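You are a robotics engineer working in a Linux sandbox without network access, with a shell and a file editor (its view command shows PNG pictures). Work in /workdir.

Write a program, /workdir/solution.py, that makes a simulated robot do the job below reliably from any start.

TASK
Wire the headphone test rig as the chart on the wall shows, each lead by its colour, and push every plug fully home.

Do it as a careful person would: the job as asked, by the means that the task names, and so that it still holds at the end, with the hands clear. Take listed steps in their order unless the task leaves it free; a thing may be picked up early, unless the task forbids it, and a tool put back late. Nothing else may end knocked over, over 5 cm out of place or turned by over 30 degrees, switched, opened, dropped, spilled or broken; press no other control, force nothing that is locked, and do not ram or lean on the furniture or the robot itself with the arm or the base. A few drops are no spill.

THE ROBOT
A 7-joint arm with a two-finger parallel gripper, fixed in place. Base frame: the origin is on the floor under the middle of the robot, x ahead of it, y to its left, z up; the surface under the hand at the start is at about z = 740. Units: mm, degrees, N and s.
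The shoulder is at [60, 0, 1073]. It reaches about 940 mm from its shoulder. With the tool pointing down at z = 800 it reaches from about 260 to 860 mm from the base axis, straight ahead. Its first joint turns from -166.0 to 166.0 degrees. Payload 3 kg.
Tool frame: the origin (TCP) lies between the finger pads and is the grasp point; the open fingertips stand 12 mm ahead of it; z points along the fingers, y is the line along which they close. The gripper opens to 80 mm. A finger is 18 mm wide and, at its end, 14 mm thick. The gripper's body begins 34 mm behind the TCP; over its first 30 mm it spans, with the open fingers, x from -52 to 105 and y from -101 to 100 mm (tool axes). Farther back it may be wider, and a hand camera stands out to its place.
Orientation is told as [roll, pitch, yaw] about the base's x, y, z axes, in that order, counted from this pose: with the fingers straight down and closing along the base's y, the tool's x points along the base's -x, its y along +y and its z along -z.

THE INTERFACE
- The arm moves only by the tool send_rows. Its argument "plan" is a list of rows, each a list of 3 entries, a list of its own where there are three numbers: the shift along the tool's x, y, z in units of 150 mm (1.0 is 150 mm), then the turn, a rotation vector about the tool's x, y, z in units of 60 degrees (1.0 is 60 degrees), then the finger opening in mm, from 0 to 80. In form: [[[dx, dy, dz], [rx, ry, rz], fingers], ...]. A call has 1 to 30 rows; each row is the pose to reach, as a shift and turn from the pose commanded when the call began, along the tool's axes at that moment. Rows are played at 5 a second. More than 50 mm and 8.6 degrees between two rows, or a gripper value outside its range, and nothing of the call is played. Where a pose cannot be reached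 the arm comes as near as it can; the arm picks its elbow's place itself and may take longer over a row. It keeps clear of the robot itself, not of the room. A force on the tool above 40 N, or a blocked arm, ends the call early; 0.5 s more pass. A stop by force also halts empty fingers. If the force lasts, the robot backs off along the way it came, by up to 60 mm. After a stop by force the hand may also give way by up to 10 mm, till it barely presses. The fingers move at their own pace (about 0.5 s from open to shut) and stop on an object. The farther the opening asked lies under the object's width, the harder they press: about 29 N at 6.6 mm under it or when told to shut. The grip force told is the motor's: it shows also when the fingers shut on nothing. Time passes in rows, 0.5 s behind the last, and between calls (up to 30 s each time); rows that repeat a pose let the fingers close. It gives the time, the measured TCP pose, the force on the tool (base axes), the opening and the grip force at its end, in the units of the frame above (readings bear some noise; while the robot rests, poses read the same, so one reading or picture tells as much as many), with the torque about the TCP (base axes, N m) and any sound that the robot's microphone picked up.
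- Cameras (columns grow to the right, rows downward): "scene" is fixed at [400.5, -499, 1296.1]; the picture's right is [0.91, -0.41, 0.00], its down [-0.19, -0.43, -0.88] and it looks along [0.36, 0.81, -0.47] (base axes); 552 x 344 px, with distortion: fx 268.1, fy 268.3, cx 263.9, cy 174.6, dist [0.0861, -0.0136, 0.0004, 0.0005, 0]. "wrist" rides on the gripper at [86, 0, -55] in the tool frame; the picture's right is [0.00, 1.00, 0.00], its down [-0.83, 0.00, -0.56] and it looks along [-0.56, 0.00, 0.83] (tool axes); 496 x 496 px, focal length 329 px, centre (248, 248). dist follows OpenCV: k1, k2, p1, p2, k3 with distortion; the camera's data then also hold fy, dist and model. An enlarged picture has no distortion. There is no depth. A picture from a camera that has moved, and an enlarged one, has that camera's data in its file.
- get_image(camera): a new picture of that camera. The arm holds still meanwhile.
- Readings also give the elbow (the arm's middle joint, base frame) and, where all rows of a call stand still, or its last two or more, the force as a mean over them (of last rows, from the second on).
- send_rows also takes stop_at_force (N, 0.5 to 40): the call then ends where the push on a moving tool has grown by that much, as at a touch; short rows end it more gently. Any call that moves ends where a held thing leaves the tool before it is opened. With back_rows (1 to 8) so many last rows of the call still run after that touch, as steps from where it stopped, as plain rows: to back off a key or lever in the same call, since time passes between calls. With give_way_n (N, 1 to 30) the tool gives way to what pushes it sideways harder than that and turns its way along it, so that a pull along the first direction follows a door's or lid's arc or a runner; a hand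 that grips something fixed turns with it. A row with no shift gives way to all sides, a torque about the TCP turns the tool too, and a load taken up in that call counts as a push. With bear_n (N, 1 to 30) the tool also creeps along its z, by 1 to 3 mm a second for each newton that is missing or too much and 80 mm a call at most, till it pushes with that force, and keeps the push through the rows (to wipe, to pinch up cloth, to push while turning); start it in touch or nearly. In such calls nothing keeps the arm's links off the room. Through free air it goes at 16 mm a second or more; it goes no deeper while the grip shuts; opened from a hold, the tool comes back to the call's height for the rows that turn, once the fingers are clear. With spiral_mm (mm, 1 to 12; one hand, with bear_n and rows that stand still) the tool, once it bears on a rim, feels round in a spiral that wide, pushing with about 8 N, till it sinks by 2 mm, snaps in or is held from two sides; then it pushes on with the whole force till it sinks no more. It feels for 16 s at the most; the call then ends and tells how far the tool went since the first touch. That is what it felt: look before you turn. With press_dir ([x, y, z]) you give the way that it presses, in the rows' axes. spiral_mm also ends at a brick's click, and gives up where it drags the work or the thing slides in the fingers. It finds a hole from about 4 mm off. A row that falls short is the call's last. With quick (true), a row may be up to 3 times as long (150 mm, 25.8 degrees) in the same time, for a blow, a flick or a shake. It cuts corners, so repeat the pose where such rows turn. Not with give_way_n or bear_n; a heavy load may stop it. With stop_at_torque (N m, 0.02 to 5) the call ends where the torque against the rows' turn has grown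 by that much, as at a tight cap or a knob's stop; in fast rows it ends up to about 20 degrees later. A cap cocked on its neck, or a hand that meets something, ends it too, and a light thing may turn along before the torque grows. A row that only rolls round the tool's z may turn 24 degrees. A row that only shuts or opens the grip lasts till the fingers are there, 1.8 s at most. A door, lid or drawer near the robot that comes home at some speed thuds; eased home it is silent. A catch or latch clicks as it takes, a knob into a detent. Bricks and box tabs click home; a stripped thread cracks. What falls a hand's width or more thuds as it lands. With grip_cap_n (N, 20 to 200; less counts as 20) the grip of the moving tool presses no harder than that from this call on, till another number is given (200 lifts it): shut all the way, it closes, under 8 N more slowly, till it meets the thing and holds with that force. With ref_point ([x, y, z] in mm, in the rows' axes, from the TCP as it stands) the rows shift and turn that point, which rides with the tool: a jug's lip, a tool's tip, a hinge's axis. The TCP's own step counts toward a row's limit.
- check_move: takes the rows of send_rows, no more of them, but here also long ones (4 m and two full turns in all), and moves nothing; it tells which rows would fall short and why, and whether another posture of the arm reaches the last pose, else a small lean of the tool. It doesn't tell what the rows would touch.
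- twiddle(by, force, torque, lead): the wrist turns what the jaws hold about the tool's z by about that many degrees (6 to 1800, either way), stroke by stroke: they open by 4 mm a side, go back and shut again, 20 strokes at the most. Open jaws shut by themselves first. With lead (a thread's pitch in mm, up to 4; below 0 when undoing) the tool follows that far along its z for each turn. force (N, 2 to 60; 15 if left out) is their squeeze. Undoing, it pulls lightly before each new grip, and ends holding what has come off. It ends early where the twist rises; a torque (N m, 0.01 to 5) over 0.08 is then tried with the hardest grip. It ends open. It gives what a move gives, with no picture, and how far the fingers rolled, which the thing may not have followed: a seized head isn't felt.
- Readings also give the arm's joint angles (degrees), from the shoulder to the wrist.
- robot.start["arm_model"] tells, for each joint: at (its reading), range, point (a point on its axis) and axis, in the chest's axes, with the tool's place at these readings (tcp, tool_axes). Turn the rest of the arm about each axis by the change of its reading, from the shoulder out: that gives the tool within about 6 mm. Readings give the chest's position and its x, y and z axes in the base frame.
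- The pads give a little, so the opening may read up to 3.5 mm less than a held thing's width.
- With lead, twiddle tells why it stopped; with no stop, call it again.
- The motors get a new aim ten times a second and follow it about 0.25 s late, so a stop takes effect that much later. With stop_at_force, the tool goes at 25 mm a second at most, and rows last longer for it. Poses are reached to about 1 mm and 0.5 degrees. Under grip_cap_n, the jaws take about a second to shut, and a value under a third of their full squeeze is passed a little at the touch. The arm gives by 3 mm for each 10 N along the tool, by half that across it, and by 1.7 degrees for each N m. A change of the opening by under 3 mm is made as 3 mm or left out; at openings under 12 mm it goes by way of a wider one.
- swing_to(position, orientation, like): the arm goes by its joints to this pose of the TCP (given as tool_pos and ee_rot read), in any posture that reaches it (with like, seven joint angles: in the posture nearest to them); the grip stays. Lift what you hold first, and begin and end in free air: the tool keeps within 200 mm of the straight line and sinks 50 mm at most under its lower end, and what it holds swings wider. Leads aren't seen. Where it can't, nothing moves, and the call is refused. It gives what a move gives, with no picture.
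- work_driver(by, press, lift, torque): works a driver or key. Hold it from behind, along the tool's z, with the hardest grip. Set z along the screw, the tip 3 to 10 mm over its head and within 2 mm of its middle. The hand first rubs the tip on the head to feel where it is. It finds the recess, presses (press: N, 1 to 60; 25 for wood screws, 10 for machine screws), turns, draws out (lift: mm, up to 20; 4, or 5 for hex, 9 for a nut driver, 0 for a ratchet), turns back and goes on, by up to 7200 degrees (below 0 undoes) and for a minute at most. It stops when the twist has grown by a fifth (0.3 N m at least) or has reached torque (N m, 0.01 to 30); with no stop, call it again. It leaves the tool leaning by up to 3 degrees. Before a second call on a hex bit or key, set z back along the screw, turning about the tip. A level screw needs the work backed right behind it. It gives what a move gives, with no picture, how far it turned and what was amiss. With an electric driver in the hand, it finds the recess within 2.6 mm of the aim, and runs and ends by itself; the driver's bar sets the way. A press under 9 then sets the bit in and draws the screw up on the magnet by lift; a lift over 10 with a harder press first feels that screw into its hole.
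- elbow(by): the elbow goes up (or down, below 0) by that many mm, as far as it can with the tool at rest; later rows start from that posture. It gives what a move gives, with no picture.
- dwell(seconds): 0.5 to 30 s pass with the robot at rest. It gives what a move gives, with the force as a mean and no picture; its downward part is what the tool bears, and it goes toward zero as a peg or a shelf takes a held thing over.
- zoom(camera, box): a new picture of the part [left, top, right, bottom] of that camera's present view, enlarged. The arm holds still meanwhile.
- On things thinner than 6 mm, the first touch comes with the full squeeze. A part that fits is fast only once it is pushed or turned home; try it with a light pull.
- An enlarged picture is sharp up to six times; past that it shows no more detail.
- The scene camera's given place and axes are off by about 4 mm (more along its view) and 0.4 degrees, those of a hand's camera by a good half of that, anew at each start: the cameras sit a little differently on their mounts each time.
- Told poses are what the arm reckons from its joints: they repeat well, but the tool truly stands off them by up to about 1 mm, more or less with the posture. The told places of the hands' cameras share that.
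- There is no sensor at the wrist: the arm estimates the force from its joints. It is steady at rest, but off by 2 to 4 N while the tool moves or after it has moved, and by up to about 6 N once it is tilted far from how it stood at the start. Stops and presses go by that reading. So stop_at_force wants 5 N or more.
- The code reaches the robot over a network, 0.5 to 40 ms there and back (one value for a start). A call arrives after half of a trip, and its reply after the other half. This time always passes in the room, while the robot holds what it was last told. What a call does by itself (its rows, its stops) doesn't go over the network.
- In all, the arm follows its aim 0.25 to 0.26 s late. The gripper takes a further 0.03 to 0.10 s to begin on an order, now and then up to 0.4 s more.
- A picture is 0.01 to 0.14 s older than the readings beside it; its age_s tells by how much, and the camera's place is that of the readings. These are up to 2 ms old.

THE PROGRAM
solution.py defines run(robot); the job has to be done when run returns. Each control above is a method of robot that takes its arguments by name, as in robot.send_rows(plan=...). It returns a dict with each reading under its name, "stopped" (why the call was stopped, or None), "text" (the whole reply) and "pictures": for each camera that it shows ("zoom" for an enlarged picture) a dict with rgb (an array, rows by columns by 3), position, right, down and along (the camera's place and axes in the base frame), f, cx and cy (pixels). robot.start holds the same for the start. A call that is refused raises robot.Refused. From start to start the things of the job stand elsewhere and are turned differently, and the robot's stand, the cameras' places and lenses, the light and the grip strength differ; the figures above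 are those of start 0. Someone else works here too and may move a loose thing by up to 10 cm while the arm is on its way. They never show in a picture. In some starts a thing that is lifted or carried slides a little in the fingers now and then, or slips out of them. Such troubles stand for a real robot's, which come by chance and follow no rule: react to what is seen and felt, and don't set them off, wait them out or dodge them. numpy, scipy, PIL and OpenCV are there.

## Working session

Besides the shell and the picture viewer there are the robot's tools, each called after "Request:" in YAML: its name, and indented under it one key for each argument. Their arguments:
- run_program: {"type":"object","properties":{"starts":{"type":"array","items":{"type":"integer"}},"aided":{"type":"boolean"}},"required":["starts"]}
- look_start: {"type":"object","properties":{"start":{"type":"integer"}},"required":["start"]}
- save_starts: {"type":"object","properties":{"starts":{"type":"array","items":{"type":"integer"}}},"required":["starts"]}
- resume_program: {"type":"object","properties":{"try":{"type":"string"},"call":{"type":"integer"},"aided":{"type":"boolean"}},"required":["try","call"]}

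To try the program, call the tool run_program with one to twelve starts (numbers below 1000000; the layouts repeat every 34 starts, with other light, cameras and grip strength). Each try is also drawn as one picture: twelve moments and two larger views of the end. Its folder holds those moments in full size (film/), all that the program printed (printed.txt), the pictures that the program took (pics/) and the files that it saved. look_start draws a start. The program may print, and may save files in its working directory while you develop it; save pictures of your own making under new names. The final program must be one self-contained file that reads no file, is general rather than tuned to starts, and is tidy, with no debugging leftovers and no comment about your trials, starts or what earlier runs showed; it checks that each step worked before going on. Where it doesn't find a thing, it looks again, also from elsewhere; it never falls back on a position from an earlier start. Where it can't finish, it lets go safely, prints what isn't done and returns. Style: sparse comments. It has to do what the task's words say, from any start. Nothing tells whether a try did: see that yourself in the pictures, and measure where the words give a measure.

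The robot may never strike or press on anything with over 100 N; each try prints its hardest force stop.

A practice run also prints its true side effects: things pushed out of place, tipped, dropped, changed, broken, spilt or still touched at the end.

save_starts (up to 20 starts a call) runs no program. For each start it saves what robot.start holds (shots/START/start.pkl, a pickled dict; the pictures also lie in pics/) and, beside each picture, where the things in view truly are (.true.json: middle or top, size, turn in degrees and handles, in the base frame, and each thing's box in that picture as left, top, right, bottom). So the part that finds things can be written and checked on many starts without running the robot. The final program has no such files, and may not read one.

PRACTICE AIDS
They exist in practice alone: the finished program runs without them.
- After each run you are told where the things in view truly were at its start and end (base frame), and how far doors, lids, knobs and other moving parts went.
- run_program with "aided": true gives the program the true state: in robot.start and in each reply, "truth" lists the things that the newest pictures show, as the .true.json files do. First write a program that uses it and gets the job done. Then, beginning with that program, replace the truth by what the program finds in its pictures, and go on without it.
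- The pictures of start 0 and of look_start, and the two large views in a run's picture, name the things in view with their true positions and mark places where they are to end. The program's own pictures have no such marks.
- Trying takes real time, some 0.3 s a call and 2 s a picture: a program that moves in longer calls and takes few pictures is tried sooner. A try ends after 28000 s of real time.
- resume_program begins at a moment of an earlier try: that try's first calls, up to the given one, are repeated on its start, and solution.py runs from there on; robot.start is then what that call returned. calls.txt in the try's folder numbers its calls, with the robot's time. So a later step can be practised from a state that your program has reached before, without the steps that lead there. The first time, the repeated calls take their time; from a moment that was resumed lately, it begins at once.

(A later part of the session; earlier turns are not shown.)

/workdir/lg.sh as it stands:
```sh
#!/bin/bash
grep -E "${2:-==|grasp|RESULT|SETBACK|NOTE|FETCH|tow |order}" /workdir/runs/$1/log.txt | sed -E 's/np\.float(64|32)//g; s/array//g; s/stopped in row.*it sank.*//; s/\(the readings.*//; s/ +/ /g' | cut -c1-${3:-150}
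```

Request:
run_program:
  starts: [0,5,8,19]
  aided: true

```text
start 0: the program ran to its end; ended at 417 s after 285 calls; force stops 0; side effects: none; picture: runs/011_start0/film.png
truly, at the start (base frame, mm): white lead middle [292.0, 399.0, 743.0]; white plug middle [329.0, 494.0, 746.0], turned -37.0 degrees; white plug middle [371.0, 462.0, 746.0], turned -37.0 degrees; red lead middle [168.0, 492.0, 743.0]; red plug middle [227.0, 573.0, 746.0], turned -51.0 degrees; red plug middle [260.0, 533.0, 746.0], turned -51.0 degrees; blue lead middle [400.0, 210.0, 743.0]; blue plug middle [490.0, 274.0, 747.0], turned -67.0 degrees; blue plug middle [507.0, 225.0, 747.0], turned -71.0 degrees; yellow lead middle [397.0, 305.0, 743.0]; yellow plug middle [420.0, 412.0, 747.0], turned -26.0 degrees; yellow plug middle [467.0, 389.0, 747.0], turned -26.0 degrees; green lead middle [617.0, 98.0, 743.0]; green plug middle [703.0, 151.0, 746.0], turned -74.0 degrees; green plug middle [718.0, 101.0, 746.0], turned -74.0 degrees; orange lead middle [506.0, 125.0, 743.0]
truly, at the end (base frame, mm): white lead middle [328.0, 478.0, 766.0]; white plug middle [355.0, 583.0, 785.0], turned -45.0 degrees; white plug middle [434.0, 503.0, 785.0], turned -45.0 degrees; red lead middle [359.0, 447.0, 767.0]; red plug middle [385.0, 553.0, 785.0], turned -45.0 degrees; red plug middle [464.0, 474.0, 785.0], turned -45.0 degrees; blue lead middle [466.0, 338.0, 768.0]; blue plug middle [499.0, 450.0, 785.0], turned -45.0 degrees; blue plug middle [578.0, 370.0, 785.0], turned -45.0 degrees; yellow lead middle [497.0, 309.0, 765.0]; yellow plug middle [529.0, 420.0, 785.0], turned -45.0 degrees; yellow plug middle [608.0, 341.0, 785.0], turned -45.0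 degrees; green lead middle [606.0, 195.0, 766.0]; green plug middle [628.0, 301.0, 784.0], turned -45.0 degrees; green plug middle [711.0, 226.0, 785.0], turned -45.0 degrees; orange lead middle [636.0, 170.0, 766.0]
FETCH green [-204. -212.] [-311.  -49.] 4 -11
FETCH blue [-283.   11.] [-321.  109.] 37 18
seated 12

start 5: the program ran to its end; ended at 436 s after 291 calls; force stops 0; side effects: none; picture: runs/011_start5/film.png
truly, at the start (base frame, mm): white lead middle [362.0, 384.0, 743.0]; white plug middle [357.0, 486.0, 746.0], turned -12.0 degrees; white plug middle [408.0, 475.0, 746.0], turned -12.0 degrees; red lead middle [321.0, 494.0, 743.0]; red plug middle [345.0, 590.0, 746.0], turned -25.0 degrees; red plug middle [393.0, 568.0, 746.0], turned -25.0 degrees; blue lead middle [487.0, 188.0, 744.0]; blue plug middle [524.0, 291.0, 747.0], turned -34.0 degrees; blue plug middle [567.0, 262.0, 747.0], turned -34.0 degrees; yellow lead middle [455.0, 349.0, 743.0]; yellow plug middle [510.0, 444.0, 747.0], turned -44.0 degrees; yellow plug middle [547.0, 408.0, 747.0], turned -44.0 degrees; green lead middle [687.0, 107.0, 743.0]; green plug middle [718.0, 204.0, 746.0], turned -32.0 degrees; green plug middle [761.0, 176.0, 746.0], turned -32.0 degrees; orange lead middle [570.0, 252.0, 743.0]
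truly, at the end (base frame, mm): white lead middle [363.0, 513.0, 767.0]; white plug middle [390.0, 618.0, 785.0], turned -45.0 degrees; white plug middle [469.0, 539.0, 785.0], turned -45.0 degrees; red lead middle [389.0, 488.0, 769.0]; red plug middle [420.0, 588.0, 785.0], turned -45.0 degrees; red plug middle [499.0, 509.0, 785.0], turned -46.0 degrees; blue lead middle [503.0, 374.0, 766.0]; blue plug middle [535.0, 485.0, 785.0], turned -45.0 degrees; blue plug middle [614.0, 406.0, 785.0], turned -45.0 degrees; yellow lead middle [529.0, 344.0, 767.0]; yellow plug middle [564.0, 455.0, 785.0], turned -45.0 degrees; yellow plug middle [641.0, 374.0, 785.0], turned -45.0 degrees; green lead middle [660.0, 314.0, 796.0]; green plug middle [667.0, 341.0, 785.0], turned -46.0 degrees; green plug middle [747.0, 262.0, 785.0], turned -46.0 degrees; orange lead middle [671.0, 205.0, 766.0]
FETCH red [-198.  204.] [-319.   51.] -31 -10
FETCH green [-216. -327.] [-308. -378.] -41 -36
FETCH yellow [-209.   14.] [-315. -168.] -41 -5
seated 12

start 8: the program ran to its end; ended at 405 s after 271 calls; force stops 0; side effects: none; picture: runs/011_start8/film.png
truly, at the start (base frame, mm): white lead middle [484.0, 324.0, 743.0]; white plug middle [530.0, 415.0, 746.0], turned -42.0 degrees; white plug middle [569.0, 380.0, 746.0], turned -42.0 degrees; red lead middle [214.0, 487.0, 743.0]; red plug middle [277.0, 567.0, 746.0], turned -53.0 degrees; red plug middle [308.0, 525.0, 746.0], turned -53.0 degrees; blue lead middle [540.0, 218.0, 745.0]; blue plug middle [586.0, 320.0, 747.0], turned -35.0 degrees; blue plug middle [623.0, 283.0, 747.0], turned -39.0 degrees; yellow lead middle [391.0, 285.0, 744.0]; yellow plug middle [443.0, 381.0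, 747.0], turned -42.0 degrees; yellow plug middle [481.0, 346.0, 747.0], turned -42.0 degrees; green lead middle [695.0, 116.0, 743.0]; green plug middle [783.0, 167.0, 746.0], turned -75.0 degrees; green plug middle [797.0, 117.0, 746.0], turned -75.0 degrees; orange lead middle [604.0, 188.0, 743.0]
truly, at the end (base frame, mm): white lead middle [398.0, 477.0, 768.0]; white plug middle [426.0, 583.0, 785.0], turned -45.0 degrees; white plug middle [505.0, 503.0, 785.0], turned -45.0 degrees; red lead middle [429.0, 447.0, 765.0]; red plug middle [455.0, 553.0, 785.0], turned -45.0 degrees; red plug middle [535.0, 474.0, 785.0], turned -45.0 degrees; blue lead middle [539.0, 337.0, 766.0]; blue plug middle [570.0, 450.0, 785.0], turned -45.0 degrees; blue plug middle [649.0, 371.0, 785.0], turned -45.0 degrees; yellow lead middle [568.0, 308.0, 766.0]; yellow plug middle [600.0, 420.0, 785.0], turned -45.0 degrees; yellow plug middle [679.0, 341.0, 785.0], turned -45.0 degrees; green lead middle [676.0, 200.0, 766.0]; green plug middle [703.0, 305.0, 785.0], turned -45.0 degrees; green plug middle [782.0, 226.0, 785.0], turned -45.0 degrees; orange lead middle [705.0, 171.0, 767.0]
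FETCH white [-177.   39.] [-309.   68.] 33 20
FETCH blue [-238.  -45.] [-299.  156.] 48 -3
FETCH orange [-211.  -94.] [-308.   20.] 23 10
seated 12

start 19: the program ran to its end; ended at 434 s after 283 calls; force stops 0; side effects: none; picture: runs/011_start19/film.png
truly, at the start (base frame, mm): white lead middle [383.0, 404.0, 743.0]; white plug middle [430.0, 494.0, 746.0], turned -42.0 degrees; white plug middle [469.0, 459.0, 746.0], turned -42.0 degrees; red lead middle [269.0, 578.0, 743.0]; red plug middle [281.0, 678.0, 746.0], turned -22.0 degrees; red plug middle [329.0, 659.0, 746.0], turned -22.0 degrees; blue lead middle [519.0, 194.0, 743.0]; blue plug middle [543.0, 299.0, 747.0], turned -23.0 degrees; blue plug middle [591.0, 278.0, 747.0], turned -23.0 degrees; yellow lead middle [417.0, 267.0, 743.0]; yellow plug middle [458.0, 368.0, 747.0], turned -36.0 degrees; yellow plug middle [500.0, 337.0, 747.0], turned -36.0 degrees; green lead middle [742.0, 76.0, 743.0]; green plug middle [784.0, 169.0, 746.0], turned -39.0 degrees; green plug middle [824.0, 136.0, 746.0], turned -39.0 degrees; orange lead middle [539.0, 86.0, 743.0]
truly, at the end (base frame, mm): white lead middle [363.0, 513.0, 766.0]; white plug middle [390.0, 618.0, 785.0], turned -45.0 degrees; white plug middle [469.0, 539.0, 785.0], turned -45.0 degrees; red lead middle [393.0, 483.0, 767.0]; red plug middle [420.0, 588.0, 785.0], turned -45.0 degrees; red plug middle [499.0, 509.0, 785.0], turned -45.0 degrees; blue lead middle [498.0, 378.0, 767.0]; blue plug middle [535.0, 485.0, 785.0], turned -45.0 degrees; blue plug middle [614.0, 406.0, 785.0], turned -45.0 degrees; yellow lead middle [533.0, 344.0, 765.0]; yellow plug middle [564.0, 455.0, 785.0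], turned -45.0 degrees; yellow plug middle [643.0, 376.0, 785.0], turned -45.0 degrees; green lead middle [640.0, 235.0, 768.0]; green plug middle [668.0, 341.0, 785.0], turned -45.0 degrees; green plug middle [747.0, 262.0, 785.0], turned -45.0 degrees; orange lead middle [672.0, 205.0, 765.0]
FETCH blue [-271. -148.] [-312. -229.] -37 -20
FETCH red [-173.  293.] [-308.  296.] -34 -51
FETCH green [-192. -336.] [-308. -304.] 28 22
seated 12
```

```bash
cd /workdir; ./lg.sh 011_start0 "==|grasp|RESULT|SETBACK|NOTE|FETCH|tow |order|mount|tool off|rig " 170; python3 dbg.py 011_start0 scans
```

```text
 6.6 #2 mount [ 86.3 1.65 -55.07] [-0.562 0.001 0.8271]
 6.6 #3 tool off [0. 0. 0.]
 8.6 #5 tool off [ 0.19 0.15 -0.26]
 10.6 #7 tool off [0.19 0.32 0.12]
 10.6 #7 rig 0.7435805201530457 12 [5.567e+02 3.984e+02 3.000e-01] 45.05181505275936
 23.8 #15 order [('white', 1), ('blue', 1), ('yellow', 1), ('red', 1), ('orange', 1), ('green', 1)] 2.6 under [('green', 'orange')]
 23.8 #15 == white 0 [(([-94., 228.]), 8), (([-86., 177.]), -40)] [0, -1] 2.3
 29.3 #19 grasp 0.0 ([4, 0, -8, 0, 5], (10.7), 180)
 46.7 #31 RESULT white 0 gap [ 0.5 -0.2 0. ] 0.7174337 heard: snap
 48.7 #33 order [('white', 1)] 0.0 under []
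 48.7 #33 == white 2 [(([-76., 172.]), -36)] [0] 1.8
 53.2 #37 grasp 2.2 ([4, 24, -20, 0, 5], (7.4), 240)
 70.5 #49 RESULT white 2 gap [ 0.1 -0.1 -0. ] 1.0 heard: snap
 78.3 #55 order [('orange', 1), ('blue', 1), ('yellow', 1), ('red', 1), ('green', 1)] 2.6 under [('green', 'orange')]
 78.3 #55 == orange 11 [(([-166., -235.]), -39), (([-134., -187.]), 54)] [-1, 0] 3.2
 84.0 #59 grasp 2.0 ([4, 0, -8, 0, 3], (10.7), 122)
 101.9 #71 RESULT orange 11 gap [-0.1 -0.2 -0. ] 1.0 heard: snap
 103.9 #73 order [('orange', 1)] 0.0 under []
 103.9 #73 == orange 9 [(([ -86., -177.]), 36)] [0] 1.3
 108.3 #77 grasp 1.8 ([4, -24, -14, 0, 5], (10.2), 188)
 126.1 #89 RESULT orange 9 gap [ 0.3 0. -0. ] 1.0 heard: snap
 157.4 #111 order [('yellow', 1), ('red', 1), ('blue', 1), ('green', 1)] 1.3 under []
 157.4 #111 == yellow 7 [(([-80., 53.]), 18), (([-97., 102.]), 60)] [-1, 0] 3.1
 164.8 #115 grasp 0.4 ([4, 0, -14, 0, 5], (9.2), 213)
 184.4 #127 RESULT yellow 7 gap [2.5 0.2 0. ] 1.0 heard: snap
 186.6 #129 order [('yellow', 1)] 0.0 under []
 186.6 #129 == yellow 5 [(([-92., 98.]), 55)] [0] 1.4
 191.3 #133 grasp 1.7 ([4, -12, -14, 0, 5], (9.2), 230)
 211.2 #145 RESULT yellow 5 gap [2.5 0. 0. ] 0.99398386 heard: snap
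 219.7 #151 order [('red', 1), ('blue', 0), ('green', 0)] 2.1 under []
 219.7 #151 == red 3 [(([-116., 306.]), -6), (([-97., 311.]), 62)] [-1, 0] 2.6
 226.2 #155 grasp 0.0 ([4, 0, -8, 0, 5], (10.7), 212)
 245.1 #167 RESULT red 3 gap [0.1 0.1 0. ] 1.0 heard: snap
 247.4 #169 order [('red', 1)] 0.0 under []
 247.4 #169 == red 1 [(([-109., 301.]), 64)] [0] 3.6
 251.9 #173 grasp 1.3 ([4, -12, -20, 0, 5], (8.2), 225)
 270.4 #185 RESULT red 1 gap [-0.4 -0. -0. ] 1.0 heard: snap
 275.6 #189 order [('green', 0), ('blue', 0)] 2.1 under []
 275.6 #189 tow ([(([-202., -145.]), -41), (([-236., -183.]), -43)], 124, (0.8), (3.0))
 275.6 #189 FETCH green [-204. -212.] [-311. -49.] 4 -11
 292.7 #199 order [('green', 1), ('blue', 0)] 1.0 under []
 292.7 #199 == green 10 [(([-248., -182.]), -46), (([-192., -132.]), 91)] [-1, 0] 1.1
 297.2 #203 grasp 0.0 ([4, 0, -8, 0, 5], (10.7), 142)
 316.1 #215 RESULT green 10 gap [ 0.3 -0. -0. ] 1.0 heard: snap
 318.1 #217 order [('green', 1)] 0.0 under []
 318.1 #217 == green 8 [(([-122., -110.]), 58)] [0] 4.7
 322.8 #221 grasp 3.0 ([11, -12, -14, 0, 5], (7.5), 208)
 340.5 #233 RESULT green 8 gap [ 7.3 0.2 -0. ] 0.9705882 
 342.6 #235 order [('blue', 0)] 1.1 under []
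 342.6 #235 tow ([(([-206., 18.]), -42), (([-239., -23.]), -40)], 128, (0.8), (3.8))
 342.6 #235 FETCH blue [-283. 11.] [-321. 109.] 37 18
 357.8 #245 order [('blue', 1)] 0.0 under []
 357.8 #245 == blue 4 [(([-200., 28.]), -41), (([-220., -10.]), -111)] [0, -1] 2.3
 361.8 #249 grasp 0.0 ([4, 0, -8, 0, 5], (9.9), 214)
 381.3 #261 RESULT blue 4 gap [ 1. 0. -0.] 0.7941176 heard: snap
 383.3 #263 order [('blue', 1)] 0.0 under []
 383.3 #263 == blue 6 [(([-235., -30.]), -106)] [0] 0.0
 389.4 #267 grasp 0.4 ([4, 0, -14, 0, 5], (9.2), 222)
 410.8 #279 RESULT blue 6 gap [ 2.1 0.2 -0. ] 0.79688346 heard: snap
```

View /workdir/view/m.png

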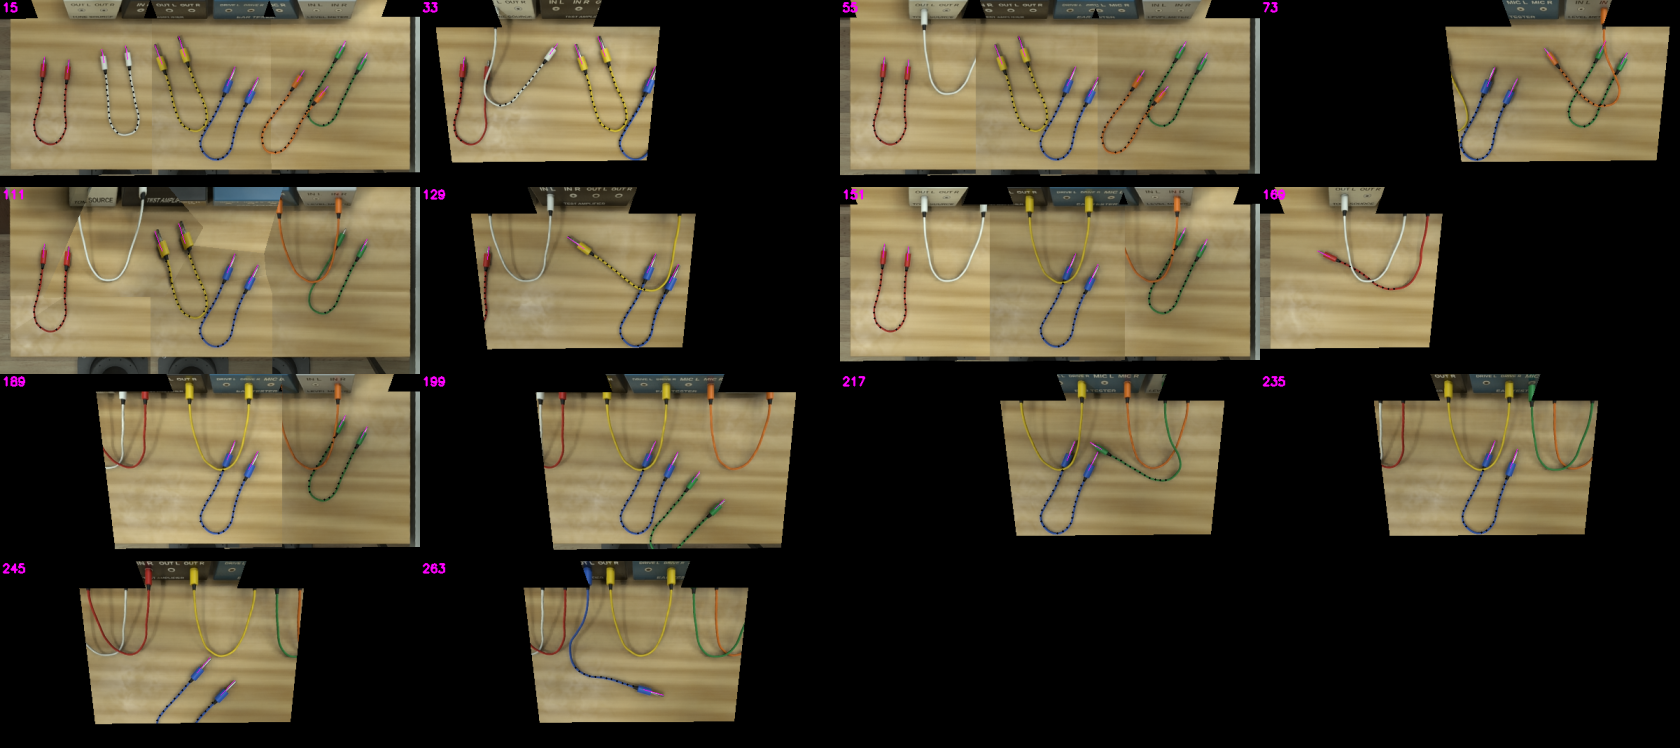

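```bash
cd /workdir && ls && wc -l src/* && cat build.sh lg.sh && cat src/i_job.py
```

```text
__pycache__
base.py
build.sh
dbg.py
exp_head.py
lg.sh
m1.py
pics
rigs.pkl
runs
shots
solution.py
src
start0
t1.py
t2.py
t_chart0.py
t_col.py
t_pad.py
t_pad2.py
t_plug.py
t_rig.py
t_tray.py
t_wb.py
util.py
view
  148 src/a_geom.py
   35 src/b_rig.py
  140 src/c_calib.py
   32 src/d_chart.py
  167 src/e_plugs.py
  104 src/f_leads.py
  162 src/g_grasp.py
  126 src/h_arm.py
  282 src/i_job.py
   88 src/z_test.py
 1284 total
#!/bin/bash
cd /workdir; : > solution.py
for f in src/[a-y]_*.py ${1:-src/z_test.py}; do cat $f >> solution.py; printf '\n\n' >> solution.py; done
python3 -m py_compile solution.py; date
#!/bin/bash
grep -E "${2:-==|grasp|RESULT|SETBACK|NOTE|FETCH|tow |order}" /workdir/runs/$1/log.txt | sed -E 's/np\.float(64|32)//g; s/array//g; s/stopped in row.*it sank.*//; s/\(the readings.*//; s/ +/ /g' | cut -c1-${3:-150}
HOVER = 70


class Setback(Exception):
    """A step didn't work and has to be begun again."""


class Job:
    def __init__(self, robot):
        self.robot = robot
        self.arm = Arm(robot)
        self.wood = None
        self.wiring, self.kinds, self.seated = {}, {}, {}
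        self.sights, self.leads, self.last_seen = [], {}, {}
        self.setbacks, self.tows = collections.Counter(), collections.Counter()
        self.awkward, self.hitches = set(), []

    def survey(self):
        arm, pictures = self.arm, self.robot.start['pictures']
        score, rig = find_rig([arm.view_of(pictures['wrist']), View(pictures['scene'])])
        arm.set_rig(rig)
        views = []
        for y in np.array([190, 0, -190]) * (1 if arm.tool.p[1] > 0 else -1):
            arm.go(arm.viewpoint([0, y, SOCKET_Z], 250, 45, off_axis=32), rest=2)
            if not views:
                arm.find_mount()
            views.append(arm.look())
            trace('tool off', (views[-1].tool.p - arm.tool.p).round(2))
        frame, error, seen = calibrate(views, Frame())
        trace('rig', score, len(seen), (rig @ frame).p.round(1), bearing((rig @ frame).R[:, 0]))
        arm.set_rig(rig @ Frame(frame.R, frame.p * [1, 1, 0]))
        arm.mount_error = error
        self.wood = wood_colour(views)
        arm.go(arm.viewpoint([WALL_X, -20, BOX_TOP + 170], 520, 62, off_axis=42), rest=2)
        self.wiring = read_chart(arm.look(), self.wood)
        trace(self.wiring)
        self.kinds = {colour: Plug(colour, sockets[0] in WIDE_SOCKETS) for colour, sockets in self.wiring.items()}
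        self.last_seen = {colour: 1.3 * SOCKET_Y[sockets].mean() for colour, sockets in self.wiring.items()}

    def open_sockets(self, colour):
        return [socket for socket in self.wiring[colour] if socket not in self.seated]

    def unfinished(self):
        return [colour for colour in self.wiring if self.open_sockets(colour)]

    def site(self, colour, also_wired=()):
        loops = [pair for other, pair in self.wiring.items() if other in also_wired or not self.open_sockets(other)]
        return Site(loops, [lead for other, lead in self.leads.items() if other != colour])

    def loose_plugs(self, tints, colour):
        """Gives (trust, plug) for each plug of the colour that lies on the bench in this view."""
        view, kind, found = tints.view, self.kinds[colour], []
        ghosts = [view.on_plane(view.project(plug.centre), 2, BENCH_Z + kind.radius)
                  for plug in self.seated.values() if plug.colour == colour]
        for plug in find_plugs(tints, kind)[:5]:
            if all(np.linalg.norm(plug.centre - ghost) > 12 for ghost in ghosts):
                plug, quality = fit_plug([tints], plug, [3, 3, 0.01, 10, 0.01], (3, 1.5))
                if quality > 0.42:
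                    found.append((quality - np.linalg.norm((plug.centre - view.camera.p)[:2]) / 600, plug))
        return found

    def scan(self, wanted):
        """Looks down on the bench until the loose plugs of the wanted leads are found, and notes all leads seen."""
        ys, stops = sorted(self.last_seen[colour] for colour in wanted), []
        while ys:
            group = [y for y in ys if y < ys[0] + 230]
            stops.append((-140, np.clip((group[0] + group[-1]) / 2, -280, 300), 360 if len(wanted) > 1 else 310, 0))
            ys = ys[len(group):]
        if abs(stops[0][1] - self.arm.tool.p[1]) > abs(stops[-1][1] - self.arm.tool.p[1]):
            stops.reverse()
        near = stops[-1][1]
        spare = [(-60, near + 70, 280, 25), (-60, near - 70, 280, 40)] + [(x, y, 360, 0) for x in (-200, -40) for y in (-260, 0, 260)]
        self.sights, found = [], {colour: [] for colour in self.unfinished()}
        for x, y, distance, slant in stops + spare:
            self.arm.go(self.arm.viewpoint([x, y, BENCH_Z], distance, slant), gap=80, rest=2)
            self.sights.append(Tints(self.arm.look(), self.wood))
            for colour, known in found.items():
                ranked = sorted(known + self.loose_plugs(self.sights[-1], colour), key=lambda item: -item[0])
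                known[:] = [(trust, plug) for k, (trust, plug) in enumerate(ranked)
                            if all(np.linalg.norm(plug.centre - other.centre) > 11 for _, other in ranked[:k])]
            if len(self.sights) >= len(stops) and all(len(found[colour]) >= len(self.open_sockets(colour)) for colour in wanted):
                break
        self.leads = {}
        for colour, known in found.items():
            plugs = [plug for _, plug in known[:len(self.open_sockets(colour))]]
            if plugs:
                lead = self.leads[colour] = Lead(plugs, [trace_cable(self.sights, plug) for plug in plugs])
                self.last_seen[colour] = lead.points[:, 1].mean()
        show_scan(self)

    def rank_ends(self, lead):
        """The lead's ends that can be begun with as it lies, best first."""
        sockets, site, blocks = self.open_sockets(lead.colour), self.site(lead.colour), obstacles(self.seated)
        ends = []
        for end in sorted((0, -1)[:len(sockets)], key=lambda end: wiring_cost(lead, sockets, end, site)):
            first, *rest = sequence(lead, sockets, end)
            plugs = [first] + [plug.at(plug.centre + 10 * AHEAD, plug.axis) for plug in rest]
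            if (max(map(site.covered, plugs + lead.plugs)) < 0.5 and wiring_cost(lead, sockets, end, site) < 10
                    and all(plan_grasp(self.arm, plug, sockets[end - k], blocks)[1] for k, plug in enumerate(plugs))):
                ends.append(end)
        return ends

    def next_lead(self, leads):
        """The lead to wire next: one that lies on top, and whose loop will cover few of the others."""
        ready = {lead: bool(self.rank_ends(lead)) for lead in leads}
        pairs = list(itertools.permutations(leads, 2))
        under = {(a, b): a.lies_under(b, self.sights) for a, b in pairs}
        covers = {}
        for a, b in pairs:
            site, sockets = Site([self.wiring[a.colour]], []), self.open_sockets(b.colour)
            end = min((0, -1), key=lambda end: wiring_cost(b, sockets, end, site))
            covers[a, b] = max(map(site.covered, sequence(b, sockets, end) + b.plugs))

        def cost(order):
            tows = sum(max([covers[a, b] for a in order[:k]] + [not ready[b]]) for k, b in enumerate(order))
            tangles = sum(3 * under[pair] + 0.3 * covers[pair] for pair in itertools.combinations(order, 2))
            return tows + tangles + 0.1 * (not ready[order[0]]) + abs(order[0].front[1] - self.arm.tool.p[1]) / 1e4

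        order = min(itertools.permutations(leads), key=cost)
        trace('order', [(lead.colour, int(ready[lead])) for lead in order], round(cost(order), 1), 'under', [(a.colour, b.colour) for a, b in pairs if under[a, b]])
        return order[0]

    def step(self, todo):
        """Seats one plug, or lays one lead free for that."""
        begun = [colour for colour in todo if len(self.open_sockets(colour)) == 1][:1]
        self.current = (begun or todo)[0]
        self.scan(begun or todo)
        leads = [self.leads[colour] for colour in begun or todo if colour in self.leads]
        if not leads:
            raise Setback('no loose plug is to be seen')
        lead = self.next_lead(leads)
        colour = self.current = lead.colour
        for other in leads:
            if other is not lead and loop_distance(other.bight[None], [self.wiring[colour]]) < 35 and self.tows[other.colour] < 2:
                self.current = other.colour
                return self.tow(other, [colour])
        ends = self.rank_ends(lead)
        sockets = self.open_sockets(colour)
        if colour in self.awkward or (not ends and not begun and self.tows[colour] < 2):
            return self.tow(lead)
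        end = ends[0] if ends else min((0, -1), key=lambda end: wiring_cost(lead, sockets, end, self.site(colour)))
        plugs = sequence(lead, sockets, end)
        trace('==', colour, sockets[end], [(p.centre[:2].round(), round(p.yaw)) for p in plugs], ends, round(wiring_cost(lead, sockets, end, self.site(colour)), 1))
        self.insert(self.pick(plugs[0], sockets[end]), sockets[end])
        self.last_seen[colour] = plugs[-1].centre[1]

    def tow(self, lead, also_wired=()):
        """Takes the lead by its cable and draws it to where its plugs can be gripped."""
        arm, colour = self.arm, lead.colour
        self.tows[colour] += 1
        self.awkward.discard(colour)
        anchor = next((plug.along(-BODY_HALF - BOOT) for plug in self.seated.values() if plug.colour == colour), None)
        later = Site([self.wiring[other] for other in self.unfinished() if other != colour], [])
        plan = plan_tow(arm, lead, self.open_sockets(colour), anchor, self.site(colour, also_wired), later,
                        obstacles(self.seated), self.hitches)
        if plan is None:
            raise Setback('the hand has no room at the cable')
        start, goal = plan
        trace('FETCH', colour, start.p[:2].round(), goal.p[:2].round(), round(bearing(-start.R[:, 0])), round(bearing(-goal.R[:, 0])))
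        self.hitches.append(start.p)
        arm.go(start.shifted(UP * HOVER), gap=CABLE_OPENING, rest=2)
        tints = Tints(arm.look(), self.wood)
        shifts = np.arange(-7, 7.1, 0.5)
        strips = start(plane_grid(np.arange(-6, 7, 2), shifts, [FINGER_TIP - 3]))
        profile = ndimage.gaussian_filter1d(tints.at(colour, strips).mean(0), 2)
        if profile.max() < 0.4:
            raise Setback('the cable has moved')
        start = start.shifted(start.R[:, 1] * shifts[profile.argmax()])
        arm.go(start.shifted(UP * 15), step=20)
        arm.go(start.shifted(UP * 0.7), step=4)
        trace('down', shifts[profile.argmax()], (arm.tool.p - start.p).round(1), arm.force.round(1))
        trace('gripped', arm.grip(0))
        arm.go(start.shifted(UP * 35), goal.shifted(UP * 35), goal.shifted(UP * 6), step=15)
        trace('towed', arm.reading['finger_gap'])
        arm.grip(CABLE_OPENING)
        arm.go(goal.shifted(UP * HOVER), step=25)
        self.last_seen[colour] = lead.moved(goal @ start.inverse()).points[:, 1].mean()

    def pick(self, plug, socket):
        arm, blocks = self.arm, obstacles(self.seated)
        compare('overhead', plug)
        self.awkward.add(plug.colour)
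        cost, grasp = plan_grasp(arm, plug, socket, blocks)
        if grasp is None:
            raise Setback('the hand has no room at the plug')
        hover = grasp.tool.shifted(UP * HOVER)
        sides = [hover.shifted(side * 50 * heading(plug.yaw + 90) + UP * 5) for side in (-1, 1)]
        sights = []
        for tool in min(sides, key=lambda tool: tool.p[0] - arm.spare_reach(tool)), hover:
            arm.go(tool.shifted(UP * 12), gap=grasp.opening, rest=2)
            sights.append(Tints(arm.zoom(plug.centre, 50), self.wood))
        plug, quality = fit_plug(sights, plug, [3, 3, 3, 8, 8])
        compare('stereo', plug)
        if quality < 0.4:
            self.awkward.discard(plug.colour)
            raise Setback('the plug has moved')
        if plug.centre[2] < BENCH_Z + plug.radius + 2.5 and abs(plug.axis[2]) < 0.05:
            flat = plug.at([*plug.centre[:2], BENCH_Z + plug.radius], heading(plug.yaw))
            plug = fit_plug(sights[1:], flat, [2, 2, 0.01, 5, 0.01], (2, 1.2))[0]
            compare('flat', plug)
        overhead = min(self.sights, key=lambda tints: np.linalg.norm((tints.view.camera.p - plug.centre)[:2]))
        clutter = Clutter(sights + [overhead], plug.centre, 50)
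        clutter.leave_out(plug)
        cost, grasp = plan_grasp(arm, plug, socket, blocks, clutter)
        if grasp is None:
            raise Setback('the hand has no room at the plug')
        trace('grasp', round(cost, 1), grasp.note)
        show_grasp(clutter, grasp, plug)
        arm.go(grasp.tool.shifted(UP * HOVER), grasp.tool.shifted(UP * 18), gap=grasp.opening, step=20)
        arm.go(grasp.tool, step=5)
        trace('down', (arm.tool.p - grasp.tool.p).round(1), arm.force.round(1))
        gap = arm.grip(0)
        trace('gripped', gap, (arm.tool.p - grasp.tool.p).round(1), arm.force.round(1))
        if not -3.5 < gap - 2 * plug.radius < 1:
            raise Setback('the fingers did not close on the plug alone')
        self.awkward.discard(plug.colour)
        held = grasp.held.moved(arm.tool.inverse() @ grasp.tool)
        return held.at(held.centre * [1, 0, 1], unit(held.axis * [1, 0, 1]))

    def insert(self, held, socket):
        arm, mouth = self.arm, socket_place(socket)
        lifted = arm.aim.shifted(UP * HOVER)
        clear = lifted.shifted(AHEAD * min(-60 - lifted.p[0], 0))
        before = placing(held, mouth - 18 * AHEAD)
        arm.go(lifted, clear, before.shifted(UP * 30), before, step=25, rest=2)
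        trace('carried', arm.reading['finger_gap'], arm.force.round(1), arm.reading['joint angles'])
        tints = Tints(arm.zoom(arm.tool(held.along(BODY_HALF)), 35), self.wood)
        compare('carried', held.moved(arm.tool))
        plug, quality = fit_plug([tints], held.moved(arm.tool), [3, 1, 0.01, 1, 0.01])
        compare('carried fit', plug)
        compare('carried free', fit_plug([tints], held.moved(arm.tool), [4, 1, 4, 1, 15])[0])
        if arm.reading['finger_gap'] < held.radius:
            raise Setback('the plug slipped out of the fingers')
        held = plug.moved(arm.tool.inverse())
        place, score = best_place(*ring_scores(tints.view, Frame(), socket, 5, 0.3))
        if score > 0.6:
            mouth = tints.view.on_plane(tints.view.project(place), 2, SOCKET_Z)
        trace('ring', round(score, 2), (mouth - socket_place(socket)).round(1))
        arm.sounds = ''
        for width in (3, 5):
            arm.go(placing(held, mouth + UP * 0.3), step=4)
            arm.play([arm.aim] * 5, bear_n=20, press_dir=(AHEAD @ arm.aim.R).tolist(), spiral_mm=width)
            trace('spiral', (arm.tool(held.along(BODY_HALF)) - mouth).round(1), arm.force.round(1), arm.sounds, arm.reading['stopped'])
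            if (arm.tool(held.tip) - mouth)[0] > 4:
                break
            arm.go(placing(held, mouth - 6 * AHEAD), step=4)
        else:
            raise Setback('the pin did not find the socket')
        rest = arm.aim
        firm = rest.shifted(6.5 * AHEAD)
        arm.play(arm.path([firm], 2.5) + [firm] * 2)
        trace('push', (arm.tool(held.along(BODY_HALF)) - mouth).round(1), arm.force.round(1), arm.sounds)
        arm.play(arm.path([rest], 4))
        arm.grip(2 * held.radius + 10)
        arm.aim = arm.tool
        arm.go(arm.aim.shifted(UP * 50), step=20, rest=1)
        tints = Tints(arm.zoom(mouth - 14 * AHEAD, 35), self.wood)
        plug, quality = fit_plug([tints], held.at(mouth - BODY_HALF * AHEAD, AHEAD), [3, 1, 0.01, 1, 0.01])
        compare('seated', plug)
        trace('RESULT', held.colour, socket, 'gap', (mouth - plug.along(BODY_HALF)).round(1), quality, arm.sounds)
        self.seated[socket] = plug

    def let_go(self):
        arm = self.arm
        if arm.gap == 0 and arm.reading['finger_gap'] > 3 and arm.aim.p[2] > BENCH_Z + 25:
            low = Frame(arm.aim.R, [-190, arm.aim.p[1], BENCH_Z + 20])
            arm.play(arm.path([arm.aim.shifted(UP * 30), low.shifted(UP * 60), low], 10))
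        arm.grip(max(arm.gap, 26))
        arm.play(arm.path([Frame(arm.aim.R, [*arm.aim.p[:2], max(arm.aim.p[2], BOX_TOP + 35)])], 25))

    def work(self):
        self.survey()
        while todo := [colour for colour in self.unfinished() if self.setbacks[colour] < 3]:
            try:
                self.step(todo)
            except (Setback, Blocked) as trouble:
                trace('SETBACK', self.current, trouble)
                self.setbacks[self.current] += 1
                self.let_go()
        for y in (190, 0, -190):
            self.arm.go(self.arm.viewpoint([0, y, SOCKET_Z], 250, 45, off_axis=32), rest=2, gap=80)
            self.arm.look()
```

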